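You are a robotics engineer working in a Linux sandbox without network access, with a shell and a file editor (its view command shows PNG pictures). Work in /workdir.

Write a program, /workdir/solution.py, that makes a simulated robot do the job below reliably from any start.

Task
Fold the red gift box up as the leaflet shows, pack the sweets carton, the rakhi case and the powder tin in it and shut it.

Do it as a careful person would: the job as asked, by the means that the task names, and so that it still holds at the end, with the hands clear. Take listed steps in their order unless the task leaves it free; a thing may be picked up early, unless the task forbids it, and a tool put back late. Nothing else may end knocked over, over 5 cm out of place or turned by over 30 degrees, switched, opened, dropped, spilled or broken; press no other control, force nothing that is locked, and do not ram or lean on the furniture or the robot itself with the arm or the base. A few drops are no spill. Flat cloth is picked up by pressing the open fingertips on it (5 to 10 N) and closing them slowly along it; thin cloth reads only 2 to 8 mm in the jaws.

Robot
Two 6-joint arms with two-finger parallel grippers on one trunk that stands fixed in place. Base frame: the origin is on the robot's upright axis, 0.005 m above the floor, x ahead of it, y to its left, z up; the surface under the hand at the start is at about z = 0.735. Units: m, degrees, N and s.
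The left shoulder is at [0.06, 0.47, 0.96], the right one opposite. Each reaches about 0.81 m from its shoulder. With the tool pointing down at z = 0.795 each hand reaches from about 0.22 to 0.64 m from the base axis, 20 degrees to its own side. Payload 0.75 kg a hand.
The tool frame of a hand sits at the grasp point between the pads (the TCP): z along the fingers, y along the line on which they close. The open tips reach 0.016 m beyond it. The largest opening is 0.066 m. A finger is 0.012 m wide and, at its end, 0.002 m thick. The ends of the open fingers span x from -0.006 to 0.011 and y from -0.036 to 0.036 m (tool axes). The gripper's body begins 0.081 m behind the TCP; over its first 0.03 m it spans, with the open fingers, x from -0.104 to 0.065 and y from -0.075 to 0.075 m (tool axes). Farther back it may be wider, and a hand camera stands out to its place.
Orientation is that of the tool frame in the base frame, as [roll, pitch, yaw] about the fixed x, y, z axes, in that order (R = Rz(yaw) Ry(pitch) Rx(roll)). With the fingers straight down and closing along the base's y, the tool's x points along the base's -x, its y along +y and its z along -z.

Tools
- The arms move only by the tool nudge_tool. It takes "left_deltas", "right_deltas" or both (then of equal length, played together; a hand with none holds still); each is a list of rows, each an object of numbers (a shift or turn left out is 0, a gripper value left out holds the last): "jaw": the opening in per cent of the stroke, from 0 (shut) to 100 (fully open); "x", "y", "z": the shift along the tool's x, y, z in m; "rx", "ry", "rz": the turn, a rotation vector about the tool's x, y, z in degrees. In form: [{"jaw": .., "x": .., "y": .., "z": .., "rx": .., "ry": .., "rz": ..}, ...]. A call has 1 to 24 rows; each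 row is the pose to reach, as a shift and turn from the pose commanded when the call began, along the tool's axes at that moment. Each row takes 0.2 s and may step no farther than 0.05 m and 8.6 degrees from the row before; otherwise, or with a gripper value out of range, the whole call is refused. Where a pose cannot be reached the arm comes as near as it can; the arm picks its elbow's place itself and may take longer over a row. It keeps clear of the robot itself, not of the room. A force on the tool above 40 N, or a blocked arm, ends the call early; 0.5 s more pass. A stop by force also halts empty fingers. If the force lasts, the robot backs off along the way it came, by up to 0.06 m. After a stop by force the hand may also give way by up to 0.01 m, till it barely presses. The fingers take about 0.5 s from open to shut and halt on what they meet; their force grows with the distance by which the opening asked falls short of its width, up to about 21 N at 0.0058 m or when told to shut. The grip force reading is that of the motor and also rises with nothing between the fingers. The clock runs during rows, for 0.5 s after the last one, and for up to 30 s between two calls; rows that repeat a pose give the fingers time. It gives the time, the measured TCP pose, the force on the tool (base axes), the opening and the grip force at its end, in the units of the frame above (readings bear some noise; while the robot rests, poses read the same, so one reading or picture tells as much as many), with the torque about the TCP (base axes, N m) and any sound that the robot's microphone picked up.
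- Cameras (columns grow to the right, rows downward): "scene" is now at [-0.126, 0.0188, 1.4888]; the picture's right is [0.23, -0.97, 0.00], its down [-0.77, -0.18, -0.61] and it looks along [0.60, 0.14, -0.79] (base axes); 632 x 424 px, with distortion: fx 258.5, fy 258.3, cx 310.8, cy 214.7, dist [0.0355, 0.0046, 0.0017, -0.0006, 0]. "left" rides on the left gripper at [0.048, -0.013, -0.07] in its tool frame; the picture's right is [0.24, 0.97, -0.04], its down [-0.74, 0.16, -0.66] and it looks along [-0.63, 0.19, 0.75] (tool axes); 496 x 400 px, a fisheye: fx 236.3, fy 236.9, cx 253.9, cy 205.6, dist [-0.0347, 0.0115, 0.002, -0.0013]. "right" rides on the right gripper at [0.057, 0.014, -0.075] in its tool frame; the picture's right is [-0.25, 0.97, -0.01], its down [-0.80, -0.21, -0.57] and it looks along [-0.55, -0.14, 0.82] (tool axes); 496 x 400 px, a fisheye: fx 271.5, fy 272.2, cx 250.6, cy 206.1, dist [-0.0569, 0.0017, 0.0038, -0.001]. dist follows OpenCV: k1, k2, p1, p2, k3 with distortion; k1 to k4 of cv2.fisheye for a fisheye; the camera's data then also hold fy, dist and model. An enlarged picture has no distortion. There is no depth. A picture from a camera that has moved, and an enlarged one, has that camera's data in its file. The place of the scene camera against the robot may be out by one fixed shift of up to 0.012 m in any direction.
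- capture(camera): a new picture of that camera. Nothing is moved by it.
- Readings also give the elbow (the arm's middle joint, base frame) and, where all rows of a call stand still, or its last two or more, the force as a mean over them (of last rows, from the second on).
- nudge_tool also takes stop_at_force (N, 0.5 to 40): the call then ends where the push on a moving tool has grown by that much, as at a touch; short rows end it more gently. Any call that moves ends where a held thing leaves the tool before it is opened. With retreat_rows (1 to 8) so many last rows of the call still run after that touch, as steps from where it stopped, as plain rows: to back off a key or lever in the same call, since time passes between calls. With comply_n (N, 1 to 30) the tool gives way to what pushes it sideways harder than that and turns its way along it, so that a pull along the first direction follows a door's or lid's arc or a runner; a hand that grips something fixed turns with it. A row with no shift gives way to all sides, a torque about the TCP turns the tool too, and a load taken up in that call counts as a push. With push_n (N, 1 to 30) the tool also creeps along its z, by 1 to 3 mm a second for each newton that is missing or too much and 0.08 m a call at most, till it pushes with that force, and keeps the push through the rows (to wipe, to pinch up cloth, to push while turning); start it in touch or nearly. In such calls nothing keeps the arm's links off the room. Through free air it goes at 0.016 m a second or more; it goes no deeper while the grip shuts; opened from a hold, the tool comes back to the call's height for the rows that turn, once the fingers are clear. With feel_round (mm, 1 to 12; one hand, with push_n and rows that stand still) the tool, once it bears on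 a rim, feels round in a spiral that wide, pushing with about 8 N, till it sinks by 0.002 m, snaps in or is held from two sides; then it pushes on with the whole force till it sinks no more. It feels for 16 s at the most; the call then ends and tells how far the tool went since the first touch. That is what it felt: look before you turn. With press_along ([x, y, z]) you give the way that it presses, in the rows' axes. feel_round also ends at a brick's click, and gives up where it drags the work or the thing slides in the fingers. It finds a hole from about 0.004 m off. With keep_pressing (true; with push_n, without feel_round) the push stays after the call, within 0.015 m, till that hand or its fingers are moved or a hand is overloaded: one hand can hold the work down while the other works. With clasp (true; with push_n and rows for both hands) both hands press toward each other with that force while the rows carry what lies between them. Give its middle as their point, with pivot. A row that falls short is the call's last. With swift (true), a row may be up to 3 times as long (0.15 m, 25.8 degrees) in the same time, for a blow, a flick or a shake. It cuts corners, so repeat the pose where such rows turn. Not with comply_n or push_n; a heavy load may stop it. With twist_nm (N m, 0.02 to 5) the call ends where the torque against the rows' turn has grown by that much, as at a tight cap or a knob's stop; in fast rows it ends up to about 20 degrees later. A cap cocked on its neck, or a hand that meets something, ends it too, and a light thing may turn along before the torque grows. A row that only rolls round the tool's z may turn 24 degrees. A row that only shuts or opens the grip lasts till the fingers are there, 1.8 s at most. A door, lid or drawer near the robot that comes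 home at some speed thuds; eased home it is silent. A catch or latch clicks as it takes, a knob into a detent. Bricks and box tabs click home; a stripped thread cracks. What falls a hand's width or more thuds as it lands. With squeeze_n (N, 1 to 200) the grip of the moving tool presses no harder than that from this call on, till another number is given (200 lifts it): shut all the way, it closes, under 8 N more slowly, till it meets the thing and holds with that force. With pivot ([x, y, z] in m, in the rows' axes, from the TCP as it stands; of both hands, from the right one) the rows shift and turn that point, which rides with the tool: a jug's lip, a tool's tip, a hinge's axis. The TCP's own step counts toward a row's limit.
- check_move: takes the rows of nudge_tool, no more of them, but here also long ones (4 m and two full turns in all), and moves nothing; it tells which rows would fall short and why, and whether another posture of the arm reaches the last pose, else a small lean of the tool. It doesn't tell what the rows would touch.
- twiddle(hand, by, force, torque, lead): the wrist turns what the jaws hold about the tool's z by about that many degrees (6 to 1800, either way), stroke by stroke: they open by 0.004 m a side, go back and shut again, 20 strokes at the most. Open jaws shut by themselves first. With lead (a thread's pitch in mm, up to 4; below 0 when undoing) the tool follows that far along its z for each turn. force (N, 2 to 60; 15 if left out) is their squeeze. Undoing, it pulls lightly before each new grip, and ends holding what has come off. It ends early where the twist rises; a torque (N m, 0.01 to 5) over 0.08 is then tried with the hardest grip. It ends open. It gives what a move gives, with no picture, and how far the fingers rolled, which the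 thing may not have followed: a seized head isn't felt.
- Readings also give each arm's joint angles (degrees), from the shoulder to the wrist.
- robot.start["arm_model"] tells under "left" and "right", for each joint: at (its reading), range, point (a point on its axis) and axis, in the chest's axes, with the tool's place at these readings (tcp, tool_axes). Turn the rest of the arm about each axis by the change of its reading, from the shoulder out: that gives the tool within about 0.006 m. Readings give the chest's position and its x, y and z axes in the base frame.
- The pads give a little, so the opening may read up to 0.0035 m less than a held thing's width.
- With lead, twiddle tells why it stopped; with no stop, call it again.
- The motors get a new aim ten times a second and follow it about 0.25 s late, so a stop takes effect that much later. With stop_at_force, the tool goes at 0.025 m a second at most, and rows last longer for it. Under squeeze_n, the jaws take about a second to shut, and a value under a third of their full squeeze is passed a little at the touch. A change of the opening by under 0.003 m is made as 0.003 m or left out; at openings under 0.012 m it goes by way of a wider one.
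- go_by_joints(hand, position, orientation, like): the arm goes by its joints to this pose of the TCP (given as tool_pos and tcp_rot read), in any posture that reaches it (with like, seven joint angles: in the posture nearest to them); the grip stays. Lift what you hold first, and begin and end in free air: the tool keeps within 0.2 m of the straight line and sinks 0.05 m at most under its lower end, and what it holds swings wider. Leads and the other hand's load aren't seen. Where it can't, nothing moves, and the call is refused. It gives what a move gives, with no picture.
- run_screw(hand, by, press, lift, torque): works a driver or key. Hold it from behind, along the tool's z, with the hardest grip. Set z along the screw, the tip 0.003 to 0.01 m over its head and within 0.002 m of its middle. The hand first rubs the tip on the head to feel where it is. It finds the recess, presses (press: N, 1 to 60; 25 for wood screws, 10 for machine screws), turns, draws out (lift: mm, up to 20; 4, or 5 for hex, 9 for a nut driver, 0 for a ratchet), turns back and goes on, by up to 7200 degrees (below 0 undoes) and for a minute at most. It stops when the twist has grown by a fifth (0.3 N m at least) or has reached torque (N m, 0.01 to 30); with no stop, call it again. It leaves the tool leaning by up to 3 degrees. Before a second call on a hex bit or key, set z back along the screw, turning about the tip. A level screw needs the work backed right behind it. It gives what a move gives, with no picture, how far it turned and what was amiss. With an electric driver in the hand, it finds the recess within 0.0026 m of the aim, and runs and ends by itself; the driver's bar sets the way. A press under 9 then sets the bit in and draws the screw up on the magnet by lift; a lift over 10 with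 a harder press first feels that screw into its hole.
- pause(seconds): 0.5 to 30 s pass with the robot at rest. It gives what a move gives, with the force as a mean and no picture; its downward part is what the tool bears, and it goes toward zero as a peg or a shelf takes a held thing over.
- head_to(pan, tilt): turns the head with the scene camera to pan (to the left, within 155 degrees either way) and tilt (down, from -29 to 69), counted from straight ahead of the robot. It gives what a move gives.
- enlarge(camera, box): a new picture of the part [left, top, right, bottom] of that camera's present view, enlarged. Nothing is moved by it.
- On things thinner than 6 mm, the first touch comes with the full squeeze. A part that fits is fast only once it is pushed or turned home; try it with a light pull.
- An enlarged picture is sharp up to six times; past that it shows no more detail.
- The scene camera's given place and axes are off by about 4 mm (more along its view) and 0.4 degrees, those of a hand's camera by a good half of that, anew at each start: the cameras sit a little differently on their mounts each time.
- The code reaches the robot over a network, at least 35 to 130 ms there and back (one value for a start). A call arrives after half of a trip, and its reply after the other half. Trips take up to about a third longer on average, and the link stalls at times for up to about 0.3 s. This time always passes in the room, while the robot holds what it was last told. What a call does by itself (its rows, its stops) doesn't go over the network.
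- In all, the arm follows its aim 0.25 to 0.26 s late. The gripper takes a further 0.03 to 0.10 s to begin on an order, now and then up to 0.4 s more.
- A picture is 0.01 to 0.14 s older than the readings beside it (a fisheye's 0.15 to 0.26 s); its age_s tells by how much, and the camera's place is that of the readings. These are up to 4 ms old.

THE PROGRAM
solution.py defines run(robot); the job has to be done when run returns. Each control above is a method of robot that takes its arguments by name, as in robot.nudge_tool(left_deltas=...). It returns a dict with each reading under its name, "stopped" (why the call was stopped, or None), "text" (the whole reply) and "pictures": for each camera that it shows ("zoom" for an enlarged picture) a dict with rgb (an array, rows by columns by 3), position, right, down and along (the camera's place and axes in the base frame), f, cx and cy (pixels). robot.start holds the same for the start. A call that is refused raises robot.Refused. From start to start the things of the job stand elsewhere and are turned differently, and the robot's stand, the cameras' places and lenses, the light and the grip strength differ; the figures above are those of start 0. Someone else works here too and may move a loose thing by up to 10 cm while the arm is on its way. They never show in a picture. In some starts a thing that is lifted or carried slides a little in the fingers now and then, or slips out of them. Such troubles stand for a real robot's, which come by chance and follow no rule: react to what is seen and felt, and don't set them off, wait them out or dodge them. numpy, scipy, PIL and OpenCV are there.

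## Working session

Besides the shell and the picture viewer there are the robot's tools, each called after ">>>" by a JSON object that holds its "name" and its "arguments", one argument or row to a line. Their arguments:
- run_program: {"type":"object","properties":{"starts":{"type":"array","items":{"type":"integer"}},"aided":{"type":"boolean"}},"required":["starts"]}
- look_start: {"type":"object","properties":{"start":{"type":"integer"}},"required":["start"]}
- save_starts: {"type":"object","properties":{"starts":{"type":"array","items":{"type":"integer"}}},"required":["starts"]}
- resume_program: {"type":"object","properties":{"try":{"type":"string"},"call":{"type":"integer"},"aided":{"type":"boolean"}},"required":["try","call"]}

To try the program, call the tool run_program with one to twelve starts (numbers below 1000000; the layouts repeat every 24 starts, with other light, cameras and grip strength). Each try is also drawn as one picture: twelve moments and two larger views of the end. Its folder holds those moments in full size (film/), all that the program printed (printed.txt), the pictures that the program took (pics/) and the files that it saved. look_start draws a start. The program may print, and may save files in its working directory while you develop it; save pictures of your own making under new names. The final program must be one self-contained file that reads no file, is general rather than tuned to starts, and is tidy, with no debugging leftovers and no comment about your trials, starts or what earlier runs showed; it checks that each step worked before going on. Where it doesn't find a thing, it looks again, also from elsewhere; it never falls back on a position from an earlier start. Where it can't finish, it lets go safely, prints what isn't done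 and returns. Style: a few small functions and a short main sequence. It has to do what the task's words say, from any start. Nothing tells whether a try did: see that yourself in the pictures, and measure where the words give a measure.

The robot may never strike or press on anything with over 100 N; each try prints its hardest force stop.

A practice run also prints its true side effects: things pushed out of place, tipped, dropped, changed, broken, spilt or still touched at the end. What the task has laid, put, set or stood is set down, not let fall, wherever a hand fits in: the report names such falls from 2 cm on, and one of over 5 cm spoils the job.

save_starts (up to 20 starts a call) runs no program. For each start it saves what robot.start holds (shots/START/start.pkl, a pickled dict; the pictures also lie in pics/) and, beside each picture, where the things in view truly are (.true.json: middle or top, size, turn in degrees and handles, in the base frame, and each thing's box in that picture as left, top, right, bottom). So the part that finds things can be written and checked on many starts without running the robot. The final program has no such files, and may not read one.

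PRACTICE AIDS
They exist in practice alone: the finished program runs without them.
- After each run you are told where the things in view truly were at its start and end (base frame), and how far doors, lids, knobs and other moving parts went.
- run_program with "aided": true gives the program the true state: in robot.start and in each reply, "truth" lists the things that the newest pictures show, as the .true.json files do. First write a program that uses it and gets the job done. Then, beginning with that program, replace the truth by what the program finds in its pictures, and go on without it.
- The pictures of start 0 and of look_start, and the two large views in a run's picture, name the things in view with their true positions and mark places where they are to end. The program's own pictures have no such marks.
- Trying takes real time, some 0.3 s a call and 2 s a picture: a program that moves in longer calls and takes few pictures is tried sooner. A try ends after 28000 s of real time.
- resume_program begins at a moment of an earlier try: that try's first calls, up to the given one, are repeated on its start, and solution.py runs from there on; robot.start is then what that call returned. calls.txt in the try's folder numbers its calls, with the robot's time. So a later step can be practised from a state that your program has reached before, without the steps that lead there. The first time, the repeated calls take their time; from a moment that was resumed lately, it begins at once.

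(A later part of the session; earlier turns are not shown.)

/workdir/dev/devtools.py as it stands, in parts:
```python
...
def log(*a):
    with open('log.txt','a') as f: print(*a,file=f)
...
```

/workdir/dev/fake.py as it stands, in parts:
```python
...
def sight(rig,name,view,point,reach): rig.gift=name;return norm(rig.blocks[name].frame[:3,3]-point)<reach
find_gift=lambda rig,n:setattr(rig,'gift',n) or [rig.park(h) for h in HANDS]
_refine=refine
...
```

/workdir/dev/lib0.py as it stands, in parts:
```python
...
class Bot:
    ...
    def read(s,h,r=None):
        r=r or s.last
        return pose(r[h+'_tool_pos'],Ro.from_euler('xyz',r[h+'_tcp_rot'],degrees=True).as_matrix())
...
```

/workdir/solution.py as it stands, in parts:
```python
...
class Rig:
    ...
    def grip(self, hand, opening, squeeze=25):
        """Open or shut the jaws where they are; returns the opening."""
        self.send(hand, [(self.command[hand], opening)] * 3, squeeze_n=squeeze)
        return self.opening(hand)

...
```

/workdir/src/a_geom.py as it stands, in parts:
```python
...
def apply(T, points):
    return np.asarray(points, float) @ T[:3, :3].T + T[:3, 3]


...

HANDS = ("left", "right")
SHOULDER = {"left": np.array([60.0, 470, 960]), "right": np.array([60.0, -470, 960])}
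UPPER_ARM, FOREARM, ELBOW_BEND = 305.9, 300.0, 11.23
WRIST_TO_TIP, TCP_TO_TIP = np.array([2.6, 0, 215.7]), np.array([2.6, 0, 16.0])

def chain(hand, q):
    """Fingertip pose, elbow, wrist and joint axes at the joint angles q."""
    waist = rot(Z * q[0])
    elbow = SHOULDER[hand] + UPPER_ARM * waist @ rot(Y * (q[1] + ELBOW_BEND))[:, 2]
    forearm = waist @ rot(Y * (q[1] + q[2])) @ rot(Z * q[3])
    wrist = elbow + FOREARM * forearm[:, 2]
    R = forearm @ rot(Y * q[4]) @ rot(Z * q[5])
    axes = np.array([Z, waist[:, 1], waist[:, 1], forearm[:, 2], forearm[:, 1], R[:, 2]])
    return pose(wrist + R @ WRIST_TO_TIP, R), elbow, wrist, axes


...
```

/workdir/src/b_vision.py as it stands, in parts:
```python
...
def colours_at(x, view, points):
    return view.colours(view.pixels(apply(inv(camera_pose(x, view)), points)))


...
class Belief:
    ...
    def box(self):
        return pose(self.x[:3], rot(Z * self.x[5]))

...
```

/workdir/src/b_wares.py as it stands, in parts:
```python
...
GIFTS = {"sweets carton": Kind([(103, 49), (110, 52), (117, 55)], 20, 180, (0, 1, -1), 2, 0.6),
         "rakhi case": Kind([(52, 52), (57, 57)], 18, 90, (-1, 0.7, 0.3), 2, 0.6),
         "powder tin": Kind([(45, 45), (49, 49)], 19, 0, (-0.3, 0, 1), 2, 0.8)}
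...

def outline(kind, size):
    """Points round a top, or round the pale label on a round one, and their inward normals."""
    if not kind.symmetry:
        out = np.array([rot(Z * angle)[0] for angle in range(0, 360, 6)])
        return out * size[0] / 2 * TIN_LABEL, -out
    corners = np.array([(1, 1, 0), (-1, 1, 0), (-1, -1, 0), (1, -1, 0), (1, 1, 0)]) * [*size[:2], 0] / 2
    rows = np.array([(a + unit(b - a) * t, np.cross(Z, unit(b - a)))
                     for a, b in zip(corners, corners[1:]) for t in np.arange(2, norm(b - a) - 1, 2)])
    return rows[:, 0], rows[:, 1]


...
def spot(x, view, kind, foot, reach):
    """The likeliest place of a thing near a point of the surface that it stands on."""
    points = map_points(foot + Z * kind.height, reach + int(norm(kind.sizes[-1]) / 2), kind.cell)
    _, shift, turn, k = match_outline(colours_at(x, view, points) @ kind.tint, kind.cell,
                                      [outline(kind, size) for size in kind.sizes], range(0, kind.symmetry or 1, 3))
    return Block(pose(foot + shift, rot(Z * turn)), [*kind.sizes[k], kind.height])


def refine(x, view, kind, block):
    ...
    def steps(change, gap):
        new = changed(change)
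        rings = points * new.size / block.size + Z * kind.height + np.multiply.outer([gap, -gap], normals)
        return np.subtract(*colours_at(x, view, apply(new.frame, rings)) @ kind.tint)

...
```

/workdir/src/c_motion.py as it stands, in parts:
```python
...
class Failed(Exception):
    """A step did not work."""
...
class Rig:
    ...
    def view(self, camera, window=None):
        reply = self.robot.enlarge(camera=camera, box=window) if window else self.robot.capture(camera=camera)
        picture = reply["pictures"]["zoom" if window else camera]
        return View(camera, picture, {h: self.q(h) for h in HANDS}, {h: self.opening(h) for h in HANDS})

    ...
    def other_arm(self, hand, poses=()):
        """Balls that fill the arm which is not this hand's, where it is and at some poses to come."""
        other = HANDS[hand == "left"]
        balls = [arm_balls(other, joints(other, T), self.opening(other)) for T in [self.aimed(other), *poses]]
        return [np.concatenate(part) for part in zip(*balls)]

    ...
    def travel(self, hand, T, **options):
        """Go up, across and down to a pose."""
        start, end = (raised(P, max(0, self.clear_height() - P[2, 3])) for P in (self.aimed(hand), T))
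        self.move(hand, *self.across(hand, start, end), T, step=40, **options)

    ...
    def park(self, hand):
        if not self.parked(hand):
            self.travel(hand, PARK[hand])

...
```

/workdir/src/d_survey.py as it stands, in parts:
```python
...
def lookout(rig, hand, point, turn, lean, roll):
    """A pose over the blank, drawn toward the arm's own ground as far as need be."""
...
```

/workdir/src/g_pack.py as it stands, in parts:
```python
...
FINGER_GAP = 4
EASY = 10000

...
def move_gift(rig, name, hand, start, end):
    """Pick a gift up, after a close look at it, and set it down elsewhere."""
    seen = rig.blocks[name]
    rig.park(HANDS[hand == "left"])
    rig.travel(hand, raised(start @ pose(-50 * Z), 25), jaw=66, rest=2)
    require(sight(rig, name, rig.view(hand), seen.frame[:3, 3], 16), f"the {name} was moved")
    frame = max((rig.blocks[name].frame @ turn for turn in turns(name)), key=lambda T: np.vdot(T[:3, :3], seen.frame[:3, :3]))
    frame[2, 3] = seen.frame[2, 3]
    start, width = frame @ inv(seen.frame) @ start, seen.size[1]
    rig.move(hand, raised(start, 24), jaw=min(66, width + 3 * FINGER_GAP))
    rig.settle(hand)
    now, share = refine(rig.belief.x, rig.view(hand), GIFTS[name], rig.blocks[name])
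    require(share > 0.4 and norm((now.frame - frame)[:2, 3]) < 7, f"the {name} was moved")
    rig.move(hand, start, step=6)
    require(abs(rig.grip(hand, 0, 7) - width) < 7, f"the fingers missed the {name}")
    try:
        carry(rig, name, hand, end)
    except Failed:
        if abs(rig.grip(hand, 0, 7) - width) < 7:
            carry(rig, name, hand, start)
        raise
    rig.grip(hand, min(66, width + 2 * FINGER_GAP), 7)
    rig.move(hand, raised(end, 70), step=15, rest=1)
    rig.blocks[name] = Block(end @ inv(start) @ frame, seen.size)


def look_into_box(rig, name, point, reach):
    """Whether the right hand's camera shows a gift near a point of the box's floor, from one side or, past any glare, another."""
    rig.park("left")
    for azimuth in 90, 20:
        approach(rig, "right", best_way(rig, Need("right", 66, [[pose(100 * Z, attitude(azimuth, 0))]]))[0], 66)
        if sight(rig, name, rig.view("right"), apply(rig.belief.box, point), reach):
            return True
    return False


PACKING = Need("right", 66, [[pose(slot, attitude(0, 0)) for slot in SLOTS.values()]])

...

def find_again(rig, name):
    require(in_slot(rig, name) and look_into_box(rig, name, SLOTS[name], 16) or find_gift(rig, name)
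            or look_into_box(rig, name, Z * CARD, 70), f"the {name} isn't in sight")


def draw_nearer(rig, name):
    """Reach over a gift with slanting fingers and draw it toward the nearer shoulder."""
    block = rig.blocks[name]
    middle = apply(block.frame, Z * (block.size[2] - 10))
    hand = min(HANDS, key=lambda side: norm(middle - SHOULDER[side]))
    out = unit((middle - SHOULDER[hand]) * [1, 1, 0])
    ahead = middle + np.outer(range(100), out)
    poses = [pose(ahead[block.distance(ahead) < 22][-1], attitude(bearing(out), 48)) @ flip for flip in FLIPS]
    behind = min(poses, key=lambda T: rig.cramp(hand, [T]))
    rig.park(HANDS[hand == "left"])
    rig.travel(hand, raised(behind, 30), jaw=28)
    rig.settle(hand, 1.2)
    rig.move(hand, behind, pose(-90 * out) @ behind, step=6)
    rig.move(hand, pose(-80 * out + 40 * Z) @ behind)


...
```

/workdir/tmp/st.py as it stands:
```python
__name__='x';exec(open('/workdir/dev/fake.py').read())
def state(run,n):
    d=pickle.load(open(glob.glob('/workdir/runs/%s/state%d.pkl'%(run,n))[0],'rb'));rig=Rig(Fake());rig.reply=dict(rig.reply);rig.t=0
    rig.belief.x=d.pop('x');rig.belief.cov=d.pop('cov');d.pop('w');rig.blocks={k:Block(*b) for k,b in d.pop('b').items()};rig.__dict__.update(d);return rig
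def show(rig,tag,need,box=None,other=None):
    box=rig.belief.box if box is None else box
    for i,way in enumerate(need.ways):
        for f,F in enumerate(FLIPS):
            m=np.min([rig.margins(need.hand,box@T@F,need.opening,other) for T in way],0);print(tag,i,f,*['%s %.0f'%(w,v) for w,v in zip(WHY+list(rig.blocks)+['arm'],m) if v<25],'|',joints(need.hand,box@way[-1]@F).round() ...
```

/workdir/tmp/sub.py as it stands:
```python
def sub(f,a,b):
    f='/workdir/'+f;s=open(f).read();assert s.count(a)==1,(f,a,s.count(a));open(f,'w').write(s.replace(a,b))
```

```bash
cd /workdir && cat > ll <<'E'
#!/bin/bash
# compact log
./lg $1 | grep -v "^ wait\|peak\|^ \. \|^ grip slide\|^ grip bend\|^ grip lock\|^ grip take" | grep -v "^ look [0-9]* [0-9.]* \[[^]]*\] \(([^)]*) \)\?$" | sed 's/; the commanded pose is now the measured one//;s/, send2, send0, send//;s/(the readings are from after the stop)//' | cut -c1-${2:-150}
E
chmod +x ll; ./ll 069
```

```text
 look 444 0.73 [ 432. -197.5 -11.3] (432, -197, 749, -11, 0) front 96/? rim 90/? inner 90/? back 35/36.6 lid 13/10.7 flap 62/60.8 fs 93/? ffe 90/? fbe
 found 445 s [-159. 129. 0.] true s[-159 130 11]-167/0 r[-73 372 18]126/0 p[-30 296 18]175/0
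 grip move_gift r 0 [-164.6 154.1 1.6] [-153.4 104.2 1.6] w51.2 F7.6 [-1 -2 2]
 !! 455 stopped in row 7 (right hand) the held thing left the tool
 grip move_gift r 0 [-127.3 102.6 71.8] [-124.9 89.6 71.8] w13.2 F0.1 [2 2 1]
MISHAP stopped in row 7 (right hand) the held thing left the tool [move_gift, carry, move]
== saved 456 mishap t=815
 found 463 s [-153. 123. 0.] true s[-153 124 11]-167/0 r[-73 372 18]126/0 p[-31 296 18]175/0
 grip move_gift r 0 [-157.8 147.9 1.7] [-146.7 98. 1.8] w51.2 F7.2 [1 4 4]
 look 479 0.73 [ 432.3 -197.1 -11.2] (432, -197, 749, -11, 0) front 97/89.5
 found 480 s [ 0. -34. 2.] true s[ 0 -33 13]-180/0 r[-73 372 18]126/0 p[-31 296 18]175/0
 look 481 0.75 [ 432.3 -197.1 -11.2] (432, -197, 749, -11, 0) front 97/89.5
 found 482 r [-73. 371. 8.] true s[ 0 -33 13]-180/0 r[-73 372 18]126/0 p[-30 296 18]175/0
 grip move_gift l 0 [-89. 393.9 11.2] [-56.9 348.5 11. ] w55.6 F7.6 [ 2 -2 4]
 !! 493 stopped in row 8 (left hand) the held thing left the tool
 grip move_gift l 0 [-129.2 273.4 46.6] [-116.8 260.8 46.5] w17.6 F0.1 [-1 2 -1]
MISHAP stopped in row 8 (left hand) the held thing left the tool [move_gift, carry, move]
== saved 494 mishap t=874
 found 504 r [-115. 299. 0.] true s[ 0 -34 13]-180/0 r[-118 300 15]128/12 p[-30 296 18]175/0
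 grip move_gift l 0 [-132.7 321.4 3. ] [-98.4 277.6 2.9] w55.6 F5.5 [1 0 3]
 found 522 r [-169. 145. 0.] true s[ 0 -34 13]-180/0 r[-168 145 9]146/0 p[-30 296 18]175/0
 found 524 r [-169. 145. -0.] true s[ 0 -34 13]-180/0 r[-168 145 9]146/0 p[-30 295 18]175/0
 grip move_gift r 0 [-192.1 159.7 2.6] [-145.5 129.4 2.7] w55.6 F4.7 [-1 -2 3]
 look 539 0.71 [ 432.3 -197.1 -11.2] (432, -197, 749, -11, 0) front 97/89.5
 found 540 r [-29. 19. 2.] true s[ 0 -33 13]-180/0 r[-30 32 11]-180/0 p[-30 296 18]175/0
 look 541 0.76 [ 432.3 -197.1 -11.2] (432, -197, 749, -11, 0) front 97/89.5
 found 542 p [-30. 295. 8.] true s[ 0 -33 13]-180/0 r[-30 32 11]-180/0 p[-30 296 18]175/0
 grip move_gift l 0 [-37.5 320.9 8.7] [-28.6 274.9 8.3] w46.8 F6.1 [-10 10 4]
 found 560 p [-180. 129. 0.] true s[ 0 -33 13]-180/0 r[-30 32 11]-180/0 p[-180 130 9]-137/0
 found 562 p [-180. 129. -0.] true s[ 0 -34 13]-180/0 r[-30 32 11]-180/0 p[-180 129 9]-137/0
MISHAP the powder tin was moved [move_gift, require]
== saved 566 mishap t=981
 found 576 p [-189. 42. 0.] true s[ 0 -34 13]-180/0 r[-30 31 11]-180/0 p[-188 42 9]-137/0
 grip move_gift r 0 [-182. 19.7 2.4] [-191.1 66.1 2.4] w47.2 F5.9 [-2 -4 3]
 look 598 0.62 [ 432.3 -196.9 -11.2] (432, -197, 749, -11, 0) front 97/89.5
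 found 599 p [35. 27. 2.] true s[ 0 -34 13]-180/0 r[-30 32 11]-180/0 p[37 28 11]-58/0
== saved 599 next step 8 t=1036
 look 606 0.75 [ 431.9 -196.9 -11. ] (432, -197, 749, -11, 0) front 97/89.5
 610 {lid 11, flap 61, fwing 86, nwing 86} (432, -197, 749, -11, 0)
 614 {lid 81, flap 94, fwing 88, nwing 88} (432, -197, 749, -11, 0)
 616 {back 87, lid 81, flap 94, fwing 88, nwing 88} (431, -196, 749, -11, 0)
 618 {back 88, lid 91, flap 88, fwing 88, nwing 88} (431, -196, 749, -11, 0)
 620 {lid 91, flap 88, fwing 88, nwing 88} (431, -196, 749, -11, 0)
 look 623 0.8 [ 431.9 -195.6 -11.4] (431, -196, 749, -11, 0) front 97/89.5 back 87/87.6 lid 92/91.4 flap 80/88.3 fbe 89/89.5 nbe 89/?
== saved 625 next step 9 t=1076
 631 end {back 88, nbe 90} (431, -196, 749, -11, 0)
```

```bash
cd /workdir && cat > tmp/t1.py <<'E'
exec(open('/workdir/tmp/st.py').read())
ims=[bgr(lv('069_start2',n)) for n in (480,540,599)]
cv2.imwrite('/workdir/tmp/o.png',np.hstack(ims))
E
python3 tmp/t1.py; python3 - <<'E'
s=open('/workdir/src/g_pack.py').read()
s=s.replace('rig.grip(hand, 0, 7)','rig.grip(hand, 0, GENTLE)').replace('2 * FINGER_GAP), 7)','2 * FINGER_GAP), GENTLE)').replace('EASY = 10000','GENTLE = 7\nEASY = 10000')
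open('/workdir/src/g_pack.py','w').write(s)
E
./rs 068_start2 443 7 7 2; echo "GENTLE=25" >> solution.py
```

```text
(no output)
```

>>> {"name": "resume_program", "arguments": {
  "try": "068_start2",
  "call": 443,
  "aided": true
}}

```text
start 2: the program ran to its end; ended at 965 s after 109 calls; force stops 0; side effects: none; picture: runs/070_start2/film.png
truly, at the start (base frame, m): red gift box middle [0.39, -0.144, 0.749], turned 159.0 degrees; sweets carton middle [0.426, 0.279, 0.768], turned 176.0 degrees; red gift box inside top [0.39, -0.146, 0.75], turned 159.0 degrees; rakhi case middle [0.433, 0.182, 0.766], turned 115.0 degrees; powder tin middle [0.46, 0.099, 0.766], turned 164.0 degrees; red gift box right side middle [0.281, -0.103, 0.749], turned to -0.0 degrees (shut 90.0, open 0.0); small project board middle [0.445, 0.197, 0.753], turned 24.0 degrees; red gift box right front ear middle [0.317, -0.008, 0.749], turned to -0.0 degrees (shut 90.0, open 0.0); red gift box front wall middle [0.426, -0.05, 0.749], turned to -0.0 degrees (shut 90.0, open 0.0); red gift box wall top middle [0.436, -0.024, 0.749], turned to -0.0 degrees (shut 90.0, open 0.0); red gift box inner wall middle [0.446, 0.002, 0.749], turned to -0.0 degrees (shut 90.0, open 0.0); red gift box right back ear middle [0.246, -0.196, 0.749], turned to 0.0 degrees (shut 90.0, open 0.0); red gift box back wall middle [0.354, -0.238, 0.749], turned to -0.0 degrees (shut 90.0, open 0.0); red gift box left side middle [0.5, -0.186, 0.749], turned to -0.0 degrees (shut 90.0, open 0.0); red gift box left front ear middle [0.536, -0.091, 0.749], turned to -0.0 degrees (shut 90.0, open 0.0); red gift box left back ear middle [0.464, -0.279, 0.749], turned to 0.0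 degrees (shut 90.0, open 0.0)
truly, at the end (base frame, m): red gift box middle [0.432, -0.197, 0.749], turned 169.0 degrees; sweets carton middle [0.426, -0.229, 0.761], turned 169.0 degrees; red gift box inside top [0.432, -0.198, 0.75], turned 169.0 degrees; rakhi case middle [0.409, -0.159, 0.759], turned 168.0 degrees; powder tin middle [0.474, -0.173, 0.759], turned 64.0 degrees; red gift box lid flap middle [0.393, -0.399, 0.905], turned to 60.8 degrees (shut 90.0, open 0.0); red gift box right lid wing middle [0.316, -0.33, 0.849], turned to 85.8 degrees (shut 90.0, open 0.0); red gift box lid middle [0.401, -0.359, 0.832], turned to 10.6 degrees (shut 90.0, open 0.0); red gift box left lid wing middle [0.491, -0.363, 0.849], turned to 85.9 degrees (shut 90.0, open 0.0); red gift box back wall middle [0.414, -0.291, 0.765], turned to 36.5 degrees (shut 90.0, open 0.0); red gift box right back ear middle [0.356, -0.258, 0.775], turned to 85.8 degrees (shut 90.0, open 0.0)
truly, parts that move: red gift box right side turns from 90 (shut) to 0 (open) degrees: -0 at the start, -0 to 89.3 on the way, 89.3 at the end; red gift box right front ear turns from 90 (shut) to 0 (open) degrees: -0 at the start, -0 to 89.6 on the way, 89.6 at the end; red gift box front wall turns from 90 (shut) to 0 (open) degrees: -0 at the start, -0 to 89.5 on the way, 89.5 at the end; red gift box wall top turns from 90 (shut) to 0 (open) degrees: -0 at the start, -0 to 89.3 on the way, 89.3 at the end; red gift box inner wall turns from 90 (shut) to 0 (open) degrees: -0 at the start, -0 to 89.9 on the way, 89.9 at the end; red gift box right back ear turns from 90 (shut) to 0 (open) degrees: 0 at the start, 0 to 85.8 on the way, 85.8 at the end; red gift box back wall turns from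 90 (shut) to 0 (open) degrees: -0 at the start, -0 to 36.6 on the way, 36.5 at the end; red gift box left side turns from 90 (shut) to 0 (open) degrees: -0 at the start, -0 to 89.8 on the way, 89.8 at the end
```

```bash
cd /workdir && ./ll 070 | grep -v "look\|found"
```

```text
 grip move_gift r 0 [-164. 154.2 2.9] [-152.9 105.1 2.7] w50.4 F22.6 [1 3 4]
 grip move_gift l 0 [-87.7 393.9 12.2] [-56.2 348.6 12.4] w55.2 F24.5 [ 5 -3 5]
 grip move_gift r 0 [-207.3 157.7 5. ] [-160.8 128. 4.6] w55.2 F24.5 [2 4 4]
 grip move_gift l 0 [-35.5 319.6 11.8] [-26.3 274.1 11.9] w46.4 F24.7 [-9 8 5]
 grip move_gift r 0 [-198.2 139.2 4.4] [-159.7 113.4 4.2] w46.4 F24.7 [-3 -3 4]
== saved 546 next step 8 t=956
 552 end {back 36, lid 11, flap 61, fwing 86, nbe 86, nwing 86} (432, -197, 749, -11, 0)
```

View /workdir/tmp/o.png

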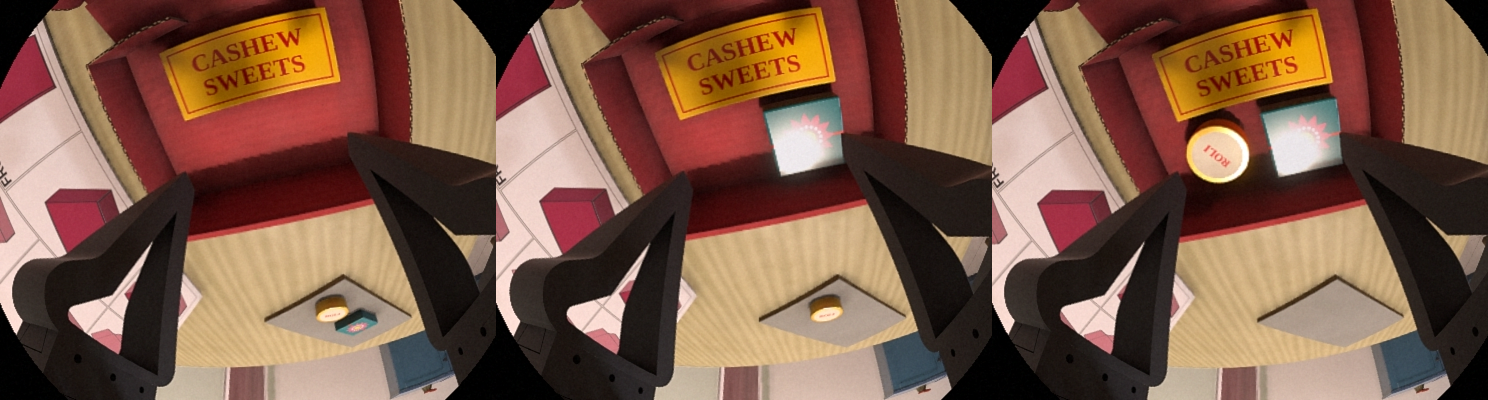

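```bash
cd /workdir
python3 - <<'E'
exec(open('tmp/sub.py').read())
sub('src/g_pack.py','GENTLE = 7','GENTLE = 15')
s=open('src/g_pack.py').read()
a=s.index('def look_into_box');b=s.index('PACKING =')
s=s[:a]+s[b:]
a=s.index('def find_again');b=s.index('def draw_nearer')
s=s[:a]+'''def find_again(rig, name):
    """Find a gift from the head or, where something hides it, from a hand that passes from its last place to the box."""
    if find_gift(rig, name):
        return
    for roll, point in product((0, 80), np.linspace(rig.blocks[name].frame[:3, 3], rig.belief.x[:3], 3)):
        hand = nearer_hand(point)
        rig.park(other(hand))
        rig.travel(hand, lookout(rig, hand, apply(inv(rig.belief.box), point + 130 * Z), 0, 0, roll), jaw=66, rest=2)
        if sight(rig, name, rig.view(hand), point, 90):
            return
    raise Failed(f"the {name} isn't in sight")


'''+s[b:]
s=s.replace('min(HANDS, key=lambda side: norm(middle - SHOULDER[side]))','nearer_hand(middle)').replace('HANDS[hand == "left"]','OTHER[hand]').replace('other(hand)','OTHER[hand]')
open('src/g_pack.py','w').write(s)
sub('src/c_motion.py','''        other = HANDS[hand == "left"]
''','''        other = OTHER[hand]
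''')
sub('src/a_geom.py','''HANDS = ("left", "right")
''','''HANDS = ("left", "right")
OTHER = {"left": "right", "right": "left"}
''')
sub('src/a_geom.py','''def chain(hand, q):''','''def nearer_hand(point):
    return min(HANDS, key=lambda hand: norm(point - SHOULDER[hand]))


def chain(hand, q):''')
sub('src/b_wares.py','''def outline(kind, size):''','''def tint_at(x, view, kind, points):
    """The measure by which a kind of top stands out; a glossy one may also glare white."""
    rgb = colours_at(x, view, points)
    return rgb @ kind.tint + 2 * np.maximum(rgb.min(-1) - 215, 0)


def outline(kind, size):''')
sub('src/b_wares.py','colours_at(x, view, points) @ kind.tint, kind.cell','tint_at(x, view, kind, points), kind.cell')
sub('src/b_wares.py','colours_at(x, view, apply(new.frame, rings)) @ kind.tint','tint_at(x, view, kind, apply(new.frame, rings))')
E
cat > tmp/t1.py <<'E'
exec(open('/workdir/tmp/st.py').read())
for run,ns in (('069_start2',(538,540,597,599,541)),('068_start0',(646,648,599))):
  for n in ns:
    v=lv(run,n);o=[]
    for name,k in GIFTS.items():
        if name in v.truth:
            p=1000*np.array(v.truth[name]['centre']);p[2]=v.x[2]+(9 if p[2]-v.x[2]>15 else 0)
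            b,sh=_refine(v.x,v,k,spot(v.x,v,k,p,40));o.append('%s %s %.2f'%(name[0],(b.frame[:2,3]-p[:2]).round(),sh))
    print(n,v.camera,*o)
E
python3 tmp/t1.py; ./rs - 99 2
```

```text
538 scene s [ 2. -1.] 0.90 r [ 0. -2.] 0.89 p [-38. -38.] 0.55
540 right s [-0. -1.] 1.00 r [ 1. -3.] 0.81 p [ 1. -5.] 1.00
597 scene s [ 2. -2.] 0.89 r [ 0. -2.] 0.88 p [ 0. -2.] 1.00
599 right s [-0. -1.] 1.00 r [ 1. -2.] 0.71 p [-1.  0.] 1.00
541 scene s [ 2. -2.] 0.90 r [ 0. -2.] 0.86 p [-38. -37.] 0.52
646 scene s [-4. -2.] 0.82 r [-4. -2.] 0.96 p [-4. -2.] 1.00
648 right s [-5. -1.] 1.00 r [-5. -3.] 0.81 p [-6.  0.] 1.00
599 scene s [-4. -2.] 0.84 r [-4. -2.] 0.98 p [-4. -5.] 0.93
```

>>> {"name": "run_program", "arguments": {
  "starts": [6,9],
  "aided": true
}}

```text
start 6: the program ran to its end; ended at 783 s after 428 calls; force stops 0; side effects: gift roll is still touched; picture: runs/071_start6/film.png
truly, at the start (base frame, m): red gift box middle [0.384, -0.212, 0.733], turned 138.0 degrees; sweets carton middle [0.593, 0.073, 0.751], turned 70.0 degrees; red gift box inside top [0.383, -0.212, 0.734], turned 138.0 degrees; rakhi case middle [0.523, 0.11, 0.751], turned -126.0 degrees; powder tin middle [0.441, 0.155, 0.751], turned -73.0 degrees; red gift box right side middle [0.296, -0.134, 0.733], turned to 0.0 degrees (shut 90.0, open 0.0); red gift box right front ear middle [0.364, -0.058, 0.733], turned to -0.0 degrees (shut 90.0, open 0.0); red gift box right back ear middle [0.23, -0.209, 0.733], turned to 0.0 degrees (shut 90.0, open 0.0); red gift box front wall middle [0.451, -0.136, 0.733], turned to -0.0 degrees (shut 90.0, open 0.0); red gift box back wall middle [0.317, -0.287, 0.733], turned to -0.0 degrees (shut 90.0, open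 0.0); red gift box wall top middle [0.47, -0.115, 0.733], turned to -0.0 degrees (shut 90.0, open 0.0); red gift box inner wall middle [0.488, -0.094, 0.733], turned to -0.0 degrees (shut 90.0, open 0.0); small project board middle [0.512, 0.127, 0.737], turned -116.0 degrees; red gift box left side middle [0.471, -0.29, 0.733], turned to -0.0 degrees (shut 90.0, open 0.0); red gift box right lid wing middle [0.169, -0.29, 0.733], turned to 0.0 degrees (shut 90.0, open 0.0); red gift box lid middle [0.252, -0.359, 0.733], turned to 0.0 degrees (shut 90.0, open 0.0)
truly, at the end (base frame, m): red gift box middle [0.305, -0.254, 0.735], turned -172.0 degrees; sweets carton middle [0.593, 0.073, 0.751], turned 70.0 degrees; red gift box inside top [0.305, -0.255, 0.736], turned -172.0 degrees; rakhi case middle [0.523, 0.11, 0.751], turned -126.0 degrees; powder tin middle [0.441, 0.155, 0.751], turned -73.0 degrees; red gift box wall top middle [0.295, -0.181, 0.785], turned to 90.2 degrees (shut 90.0, open 0.0); red gift box inner wall middle [0.295, -0.184, 0.76], turned to 89.0 degrees (shut 90.0, open 0.0); red gift box front wall middle [0.295, -0.179, 0.759], turned to 89.5 degrees (shut 90.0, open 0.0); red gift box right lid wing middle [0.222, -0.437, 0.82], turned to 0.5 degrees (shut 90.0, open 0.0); red gift box right side middle [0.215, -0.266, 0.761], turned to 89.3 degrees (shut 90.0, open 0.0); red gift box left side middle [0.395, -0.241, 0.761], turned to 89.9 degrees (shut 90.0, open 0.0); red gift box lid flap middle [0.338, -0.485, 0.883], turned to -1.8 degrees (shut 90.0, open 0.0); red gift box lid middle [0.329, -0.42, 0.817], turned to 11.5 degrees (shut 90.0, open 0.0); red gift box right back ear middle [0.253, -0.336, 0.763], turned to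 85.5 degrees (shut 90.0, open 0.0); red gift box left back ear middle [0.378, -0.318, 0.763], turned to 86.3 degrees (shut 90.0, open 0.0); red gift box back wall middle [0.319, -0.349, 0.752], turned to 32.7 degrees (shut 90.0, open 0.0)
truly, parts that move: red gift box right side turns from 90 (shut) to 0 (open) degrees: 0 at the start, 0 to 142.2 on the way, 89.3 at the end; red gift box right front ear turns from 90 (shut) to 0 (open) degrees: -0 at the start, -9.3 to 143.2 on the way, 89.6 at the end; red gift box right back ear turns from 90 (shut) to 0 (open) degrees: 0 at the start, -9.3 to 141.7 on the way, 85.5 at the end; red gift box front wall turns from 90 (shut) to 0 (open) degrees: -0 at the start, -2.4 to 92.9 on the way, 89.5 at the end; red gift box back wall turns from 90 (shut) to 0 (open) degrees: -0 at the start, -2.2 to 89.5 on the way, 32.7 at the end; red gift box wall top turns from 90 (shut) to 0 (open) degrees: -0 at the start, -4.1 to 91.6 on the way, 90.2 at the end; red gift box inner wall turns from 90 (shut) to 0 (open) degrees: -0 at the start, -0 to 125.7 on the way, 89 at the end; red gift box left side turns from 90 (shut) to 0 (open) degrees: -0 at the start, -0 to 142.2 on the way, 89.9 at the end

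start 9: the program ran to its end; ended at 634 s after 397 calls; force stops 0; side effects: gift front is still touched; gift inner is still touched; gift roll is still touched; picture: runs/071_start9/film.png
truly, at the start (base frame, m): red gift box middle [0.404, -0.358, 0.746], turned 167.0 degrees; sweets carton middle [0.528, 0.078, 0.764], turned 127.0 degrees; red gift box inside top [0.404, -0.359, 0.747], turned 167.0 degrees; rakhi case middle [0.475, 0.009, 0.763], turned -14.0 degrees; powder tin middle [0.44, -0.053, 0.764], turned -19.0 degrees; small project board middle [0.48, 0.007, 0.75], turned -25.0 degrees; red gift box back wall middle [0.382, -0.456, 0.746], turned to -0.0 degrees (shut 90.0, open 0.0); red gift box left side middle [0.518, -0.383, 0.746], turned to -0.0 degrees (shut 90.0, open 0.0); red gift box left back ear middle [0.496, -0.481, 0.746], turned to 0.0 degrees (shut 90.0, open 0.0); red gift box front wall middle [0.426, -0.259, 0.746], turned to -0.0 degrees (shut 90.0, open 0.0); red gift box right side middle [0.289, -0.332, 0.746], turned to -0.0 degrees (shut 90.0, open 0.0); red gift box lid middle [0.361, -0.551, 0.746], turned to 0.0 degrees (shut 90.0, open 0.0); red gift box right back ear middle [0.268, -0.43, 0.746], turned to 0.0 degrees (shut 90.0, open 0.0); red gift box left front ear middle [0.54, -0.284, 0.746], turned to -0.0 degrees (shut 90.0, open 0.0); red gift box wall top middle [0.432, -0.232, 0.746], turned to -0.0 degrees (shut 90.0, open 0.0); red gift box left lid wing middle [0.465, -0.578, 0.746], turned to 0.0 degrees (shut 90.0, open 0.0)
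truly, at the end (base frame, m): red gift box middle [0.372, -0.263, 0.746], turned 170.0 degrees; sweets carton middle [0.528, 0.078, 0.764], turned 127.0 degrees; red gift box inside top [0.372, -0.264, 0.747], turned 170.0 degrees; rakhi case middle [0.475, 0.009, 0.763], turned -14.0 degrees; powder tin middle [0.44, -0.053, 0.764], turned -19.0 degrees; red gift box right front ear middle [0.323, -0.181, 0.772], turned to 89.6 degrees (shut 90.0, open 0.0); red gift box inner wall middle [0.383, -0.199, 0.773], turned to 80.6 degrees (shut 90.0, open 0.0); red gift box front wall middle [0.385, -0.189, 0.772], turned to 89.1 degrees (shut 90.0, open 0.0); red gift box wall top middle [0.385, -0.191, 0.798], turned to 87.5 degrees (shut 90.0, open 0.0); red gift box left side middle [0.462, -0.278, 0.772], turned to 89.1 degrees (shut 90.0, open 0.0); red gift box right side middle [0.282, -0.247, 0.772], turned to 89.1 degrees (shut 90.0, open 0.0); red gift box left back ear middle [0.446, -0.377, 0.772], turned to -0.8 degrees (shut 90.0, open 0.0); red gift box right back ear middle [0.265, -0.345, 0.772], turned to -0.5 degrees (shut 90.0, open 0.0); red gift box back wall middle [0.355, -0.362, 0.746], turned to -0.0 degrees (shut 90.0, open 0.0); small project board middle [0.48, 0.007, 0.75], turned -25.0 degrees; red gift box left lid wing middle [0.444, -0.479, 0.746], turned to 1.3 degrees (shut 90.0, open 0.0)
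truly, parts that move: red gift box back wall turns from 90 (shut) to 0 (open) degrees: -0 at the start, -0.7 to 1.7 on the way, -0 at the end; red gift box left side turns from 90 (shut) to 0 (open) degrees: -0 at the start, -0 to 144.2 on the way, 89.1 at the end; red gift box left back ear turns from 90 (shut) to 0 (open) degrees: 0 at the start, -13.2 to 0.2 on the way, -0.8 at the end; red gift box front wall turns from 90 (shut) to 0 (open) degrees: -0 at the start, -0.9 to 92.3 on the way, 89.1 at the end; red gift box right side turns from 90 (shut) to 0 (open) degrees: -0 at the start, -0 to 144.3 on the way, 89.1 at the end; red gift box lid turns from 90 (shut) to 0 (open) degrees: 0 at the start, 0 to 4 on the way, -0 at the end; red gift box right back ear turns from 90 (shut) to 0 (open) degrees: 0 at the start, -13.5 to 0 on the way, -0.5 at the end; red gift box left front ear turns from 90 (shut) to 0 (open) degrees: -0 at the start, -13.2 to 143 on the way, 89.6 at the end
```

```bash
cd /workdir && ./ll 071_start6 | grep -v "next step"; echo ====; ./ll 071_start9 | grep -v "next step"| sed 's/front 90, //;s/(37.*//' | cut -c1-130
```

```text
 look 51 0.94 [ 385.5 -214.4 -42.1] (384, -213, 733, -42, 0) fs 5/4.3
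 look 66 0.89 [ 385. -215.2 -42.1] (383, -213, 733, -42, 0) fs 30/26.2
 look 82 0.68 [ 383.6 -214.7 -42.2] (382, -213, 733, -42, 0) fs 41/40.5
 look 98 0.68 [ 382.9 -214.7 -42.2] (381, -213, 733, -42, 0) fs 54/53.6
 look 113 0.84 [ 381. -214.9 -42.3] (379, -213, 733, -42, 0) fs 85/83.6
 look 130 0.97 [ 380.3 -215.6 -42. ] (378, -214, 733, -42, 0) ns 12/14.3
 look 146 0.82 [ 381.5 -220.1 -42.2] (380, -219, 733, -42, 0) ns 34/33.1
 look 162 0.83 [ 381. -220.7 -42.2] (379, -219, 733, -42, 0) ns 51/49.9
 look 177 0.69 [ 381. -220.7 -42.2] (379, -219, 733, -42, 0) ns 86/83.7
 slide [ 390.8 -217.8] -9
 look 227 0.69 [ 388.6 -214.6 -9.5] (390, -213, 734, -10, 0) ffe 88/84.1
 look 231 0.6 [ 388.7 -214.7 -9.5] (390, -213, 734, -10, 0) ffe 88/84.1
 look 242 0.68 [ 388.9 -214.7 -9.9] (390, -213, 734, -10, 0) ffe 88/84.1 nfe 84/84.6
 look 247 0.77 [ 388.2 -213.1 -9.7] (389, -212, 734, -10, 0) ffe 88/84.1
 look 258 0.64 [ 391.9 -212.9 -8.6] (392, -210, 734, -8, 0) rim 2/14.8 inner 45/27.9 ffe 88/83.9
 look 261 0.7 [ 391. -212.2 -8.3] (392, -210, 734, -8, 0) rim 2/14.7 inner 45/28.3 ffe 88/83.9
 look 275 0.75 [ 390.3 -211.4 -7.9] (391, -210, 733, -8, 0) front 36/36.2 inner 16/15.1 ns 83/83.3
 288 {front 90, rim 35, inner 119} (390, -211, 733, -8, 0)
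 290 {front 89, rim 37, inner 110} (389, -208, 733, -8, 0)
 293 {front 90, rim 54, inner 126} (387, -216, 733, -8, 0)
 look 296 0.76 [ 386.3 -217.8 -8. ] (387, -216, 733, -8, 0) front 89/90.5 rim 90/53.9 inner 90/125.6 fs 90/88.0 ns 88/88.0 nfe 90/90.0
 !! 302 heard click, click
 grip latch r 7 [65.9 76.2 15.5] [65.9 69.2 15.4] w7.0 F1.5 [ 2 2 -1]
 303 {front 90, rim 90, inner 90} (386, -216, 737, -9, 2)
 307 {front 90, rim 89, inner 90} (383, -211, 733, -11, 0)
 look 332 0.81 [ 384.5 -213. -10.7] (384, -211, 733, -11, 0) fs 93/89.9 fbe 85/84.6
 look 346 0.74 [ 384.7 -212.6 -10.4] (384, -211, 733, -10, 0) nbe 84/83.5
 slide [ 306.5 -274.9] 9
 grip raise_back r 0 [ -0.9 -282.4 86.7] [ -0.9 -283.1 85.7] w1.2 F15.9 [-3 3 2]
 look 387 0.67 [ 308.9 -272.3 8. ] (309, -271, 733, 8, 0) back 41/40.2 lid 12/? flap 6/6.0
 look 402 0.64 [ 309.1 -272. 7.9] (309, -271, 733, 8, 0) flap 6/-1.9 fwing 85/86.0
 look 405 0.58 [ 309.2 -272.4 7.9] (309, -271, 733, 8, 0) flap 6/-1.9
 !! 406 right hand out of reach, approached as fas the arm can row 4 (row 4 the arm would meet the robots body; short by 0.009 m and 0.0 degrees)
MISHAP the right arm fell short [crease_lid, bend, follow, move]
== saved 406 mishap t=750
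 look 415 0.71 [ 305.8 -255.1 8. ] (305, -254, 733, 8, 0) back 33/32.7 flap 3/-1.8
 look 426 0.48 0.5 [ 307. -254.5 8.3] (305, -254, 735, 8, 2) 
 !! 427 right hand out of reach, approached as fas the arm can row 4 (row 4 the arm would meet the robots body; short by 0.016 m and 0.0 degrees)
MISHAP the right arm fell short [crease_lid, bend, follow, move]
== saved 427 mishap t=782
 428 end {front 90, rim 90, inner 89, back 33, lid 12, flap -2, fs 90, fbe 86, ns 89, nbe 86, nwing 0} (305, -254, 735, 8, 1)
====
 look 51 0.88 [ 403.9 -353.1 -12.1] (404, -357, 746, -12, 0) ns 17/13.0
 look 66 0.75 [ 404.9 -352.5 -11.9] (405, -357, 746, -12, 0) ns 32/31.7
 look 82 0.8 [ 404.6 -352.2 -11.9] (405, -356, 746, -12, 0) ns 51/49.4
 look 95 0.85 [ 405.1 -352. -11.8] (406, -356, 746, -12, 0) ns 86/84.8
 slide [ 418.6 -333.5] -23
 look 125 0.9 [ 417. -332.4 -22.8] (417, -337, 746, -23, 0) fs 9/8.4
 look 141 0.9 [ 413. -332.6 -22.8] (413, -337, 746, -23, 0) fs 30/28.5
 look 154 0.79 [ 412.7 -333.7 -22.5] (413, -338, 746, -23, 0) fs 51/49.5
 look 169 0.8 [ 411.2 -333.6 -22.4] (411, -338, 746, -23, 0) fs 86/84.6
 slide [ 356. -323.9] 6
 look 223 0.69 [ 356.8 -325.3 5.7] (357, -326, 746, 5, 0) ffe 84/84.4
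 !! 229 right hand out of reach, approached as fas the arm can row 4 (row 4 the arm would meet the other arm; short by 0.007 m and
MISHAP the right arm fell short [<lambda>, turn_ears, bend, crease, follow, move]
== saved 229 mishap t=393
 look 238 0.72 [ 354.3 -318.2 5.9] (355, -319, 746, 6, 0) ns 83/84.7
 look 262 0.65 [ 354.4 -318.4 5.9] (355, -319, 746, 6, 0) nfe 84/84.1
 look 278 0.62 [ 359.5 -313.5 7.3] (359, -313, 747, 7, 1) front 3/7.1 rim 2/14.8 inner 45/25.7
 look 281 0.6 [ 359.7 -313.7 7.3] (359, -314, 747, 7, 1) front 3/7.3 rim 2/14.7 inner 45/25.8
 look 294 0.72 [ 358.8 -312.8 7.7] (359, -313, 746, 8, 0) front 35/34.7 inner 3/2.1
 slide [ 371.4 -256.1] -10
 325 {front 89, rim 94, inner 71} 
 327 {front 89, rim 98, inner 64} 
 330 {front 89, rim 94, inner 71} 
 look 334 0.74 [ 372.1 -261.9 -9.6] 
 grip latch r 7 [63.5 75.5 17.2] [63.5 61.8 17.2] w13.7 F27.6 [-2 -2 8]
 339 {front 89, rim 89, inner 78} 
 grip latch r 0 [63.5 75.5 17.2] [63.5 61.8 17.2] w13.7 F27.8 [-3 -2 8]
 341 {front 89, rim 89, inner 78} 
 grip latch r 7.5 [63.5 75.5 17.2] [63.5 61.8 17.2] w13.7 F28.0 [-3 -3 8]
 344 {front 89, rim 89, inner 78} 
 grip latch r 0 [63.5 75.6 17.2] [63.5 61.9 17.2] w13.7 F28.6 [-4 -3 9]
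 346 {front 89, rim 89, inner 78} 
 grip latch r 6.5 [63.5 75.6 17.2] [63.5 61.9 17.2] w13.7 F28.2 [-4 -2 8]
 349 {front 89, rim 89, inner 78} 
 grip latch r 0 [63.5 75.6 17.2] [63.5 61.9 17.2] w13.7 F27.5 [-4 -2 8]
 351 {front 89, rim 89, inner 78} 
 grip latch r 7 [63.6 75.6 17.1] [63.6 61.9 17.1] w13.7 F28.7 [-4 -3 8]
 354 {front 89, rim 89, inner 78} 
 grip latch r 0 [63.6 75.6 17.1] [63.6 61.9 17.1] w13.7 F27.9 [-3 -2 8]
 356 {front 89, rim 89, inner 78} 
 grip latch r 7.5 [63.6 75.6 17.1] [63.6 61.9 17.1] w13.7 F28.2 [-3 -3 10]
 359 {front 89, rim 89, inner 78} 
 grip latch r 0 [63.6 75.6 17.1] [63.6 61.9 17.1] w13.7 F28.1 [-3 -2 10]
 361 {front 89, rim 89, inner 78} 
 grip latch r 6.5 [63.6 75.7 17.1] [63.6 62. 17.1] w13.7 F27.7 [-3 -2 9]
 364 {front 89, rim 89, inner 78} 
 grip latch r 0 [63.6 75.7 17.1] [63.6 62. 17.1] w13.7 F27.7 [-4 -2 9]
 366 {front 89, rim 89, inner 78} 
 grip latch r 7 [63.5 75.9 17.3] [63.5 62.2 17.3] w13.7 F28.4 [-3 -3 11]
 369 {front 89, rim 89, inner 79} 
 grip latch r 0 [63.5 75.9 17.3] [63.5 62.2 17.3] w13.7 F28.4 [-4 -3 11]
 371 {front 89, rim 88, inner 79} 
 grip latch r 7.5 [63.5 75.7 17.3] [63.5 62.4 17.3] w13.3 F28.4 [-4 -2 10]
 374 {front 89, rim 88, inner 80} 
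 grip latch r 0 [63.5 75.7 17.3] [63.5 62.4 17.3] w13.3 F28.1 [-3 -2 11]
 376 {front 89, rim 88, inner 80} 
 grip latch r 6.5 [63.5 75.7 17.3] [63.5 62.4 17.3] w13.3 F28.4 [-4 -2 10]
 379 {front 89, rim 88, inner 80} 
 grip latch r 0 [63.5 75.7 17.3] [63.5 62.4 17.3] w13.3 F28.1 [-4 -3 10]
 381 {front 89, rim 88, inner 80} 
 grip latch r 7 [63.6 75.6 17.1] [63.6 62.3 17.1] w13.3 F27.9 [-3 -2 8]
 384 {front 89, rim 88, inner 80} 
 grip latch r 0 [63.6 75.6 17.1] [63.6 62.3 17.1] w13.3 F27.8 [-3 -2 9]
 386 {front 89, rim 88, inner 80} 
 grip latch r 7.5 [63.6 75.6 17.1] [63.6 62.3 17.1] w13.3 F28.0 [-2 -2 8]
 389 {front 89, rim 88, inner 80} 
 grip latch r 0 [63.6 75.6 17.1] [63.6 62.3 17.1] w13.3 F27.8 [-2 -2 9]
 391 {front 89, rim 88, inner 80} 
 grip latch r 6.5 [63.6 75.7 17.1] [63.6 62.4 17.1] w13.3 F27.4 [-3 -3 9]
 394 {front 89, rim 88, inner 81} 
 grip latch r 0 [63.6 75.7 17.1] [63.6 62.4 17.1] w13.3 F27.6 [-2 -2 8]
 396 {front 89, rim 88, inner 81} 
MISHAP the inner walls tabs dont click home [lock_front, latch, require]
== saved 396 mishap t=633
 397 end {front 89, rim 88, inner 81, back 0, fs 89, ffe 90, fbe -1, ns 89, nfe 90, nbe 0} 
```

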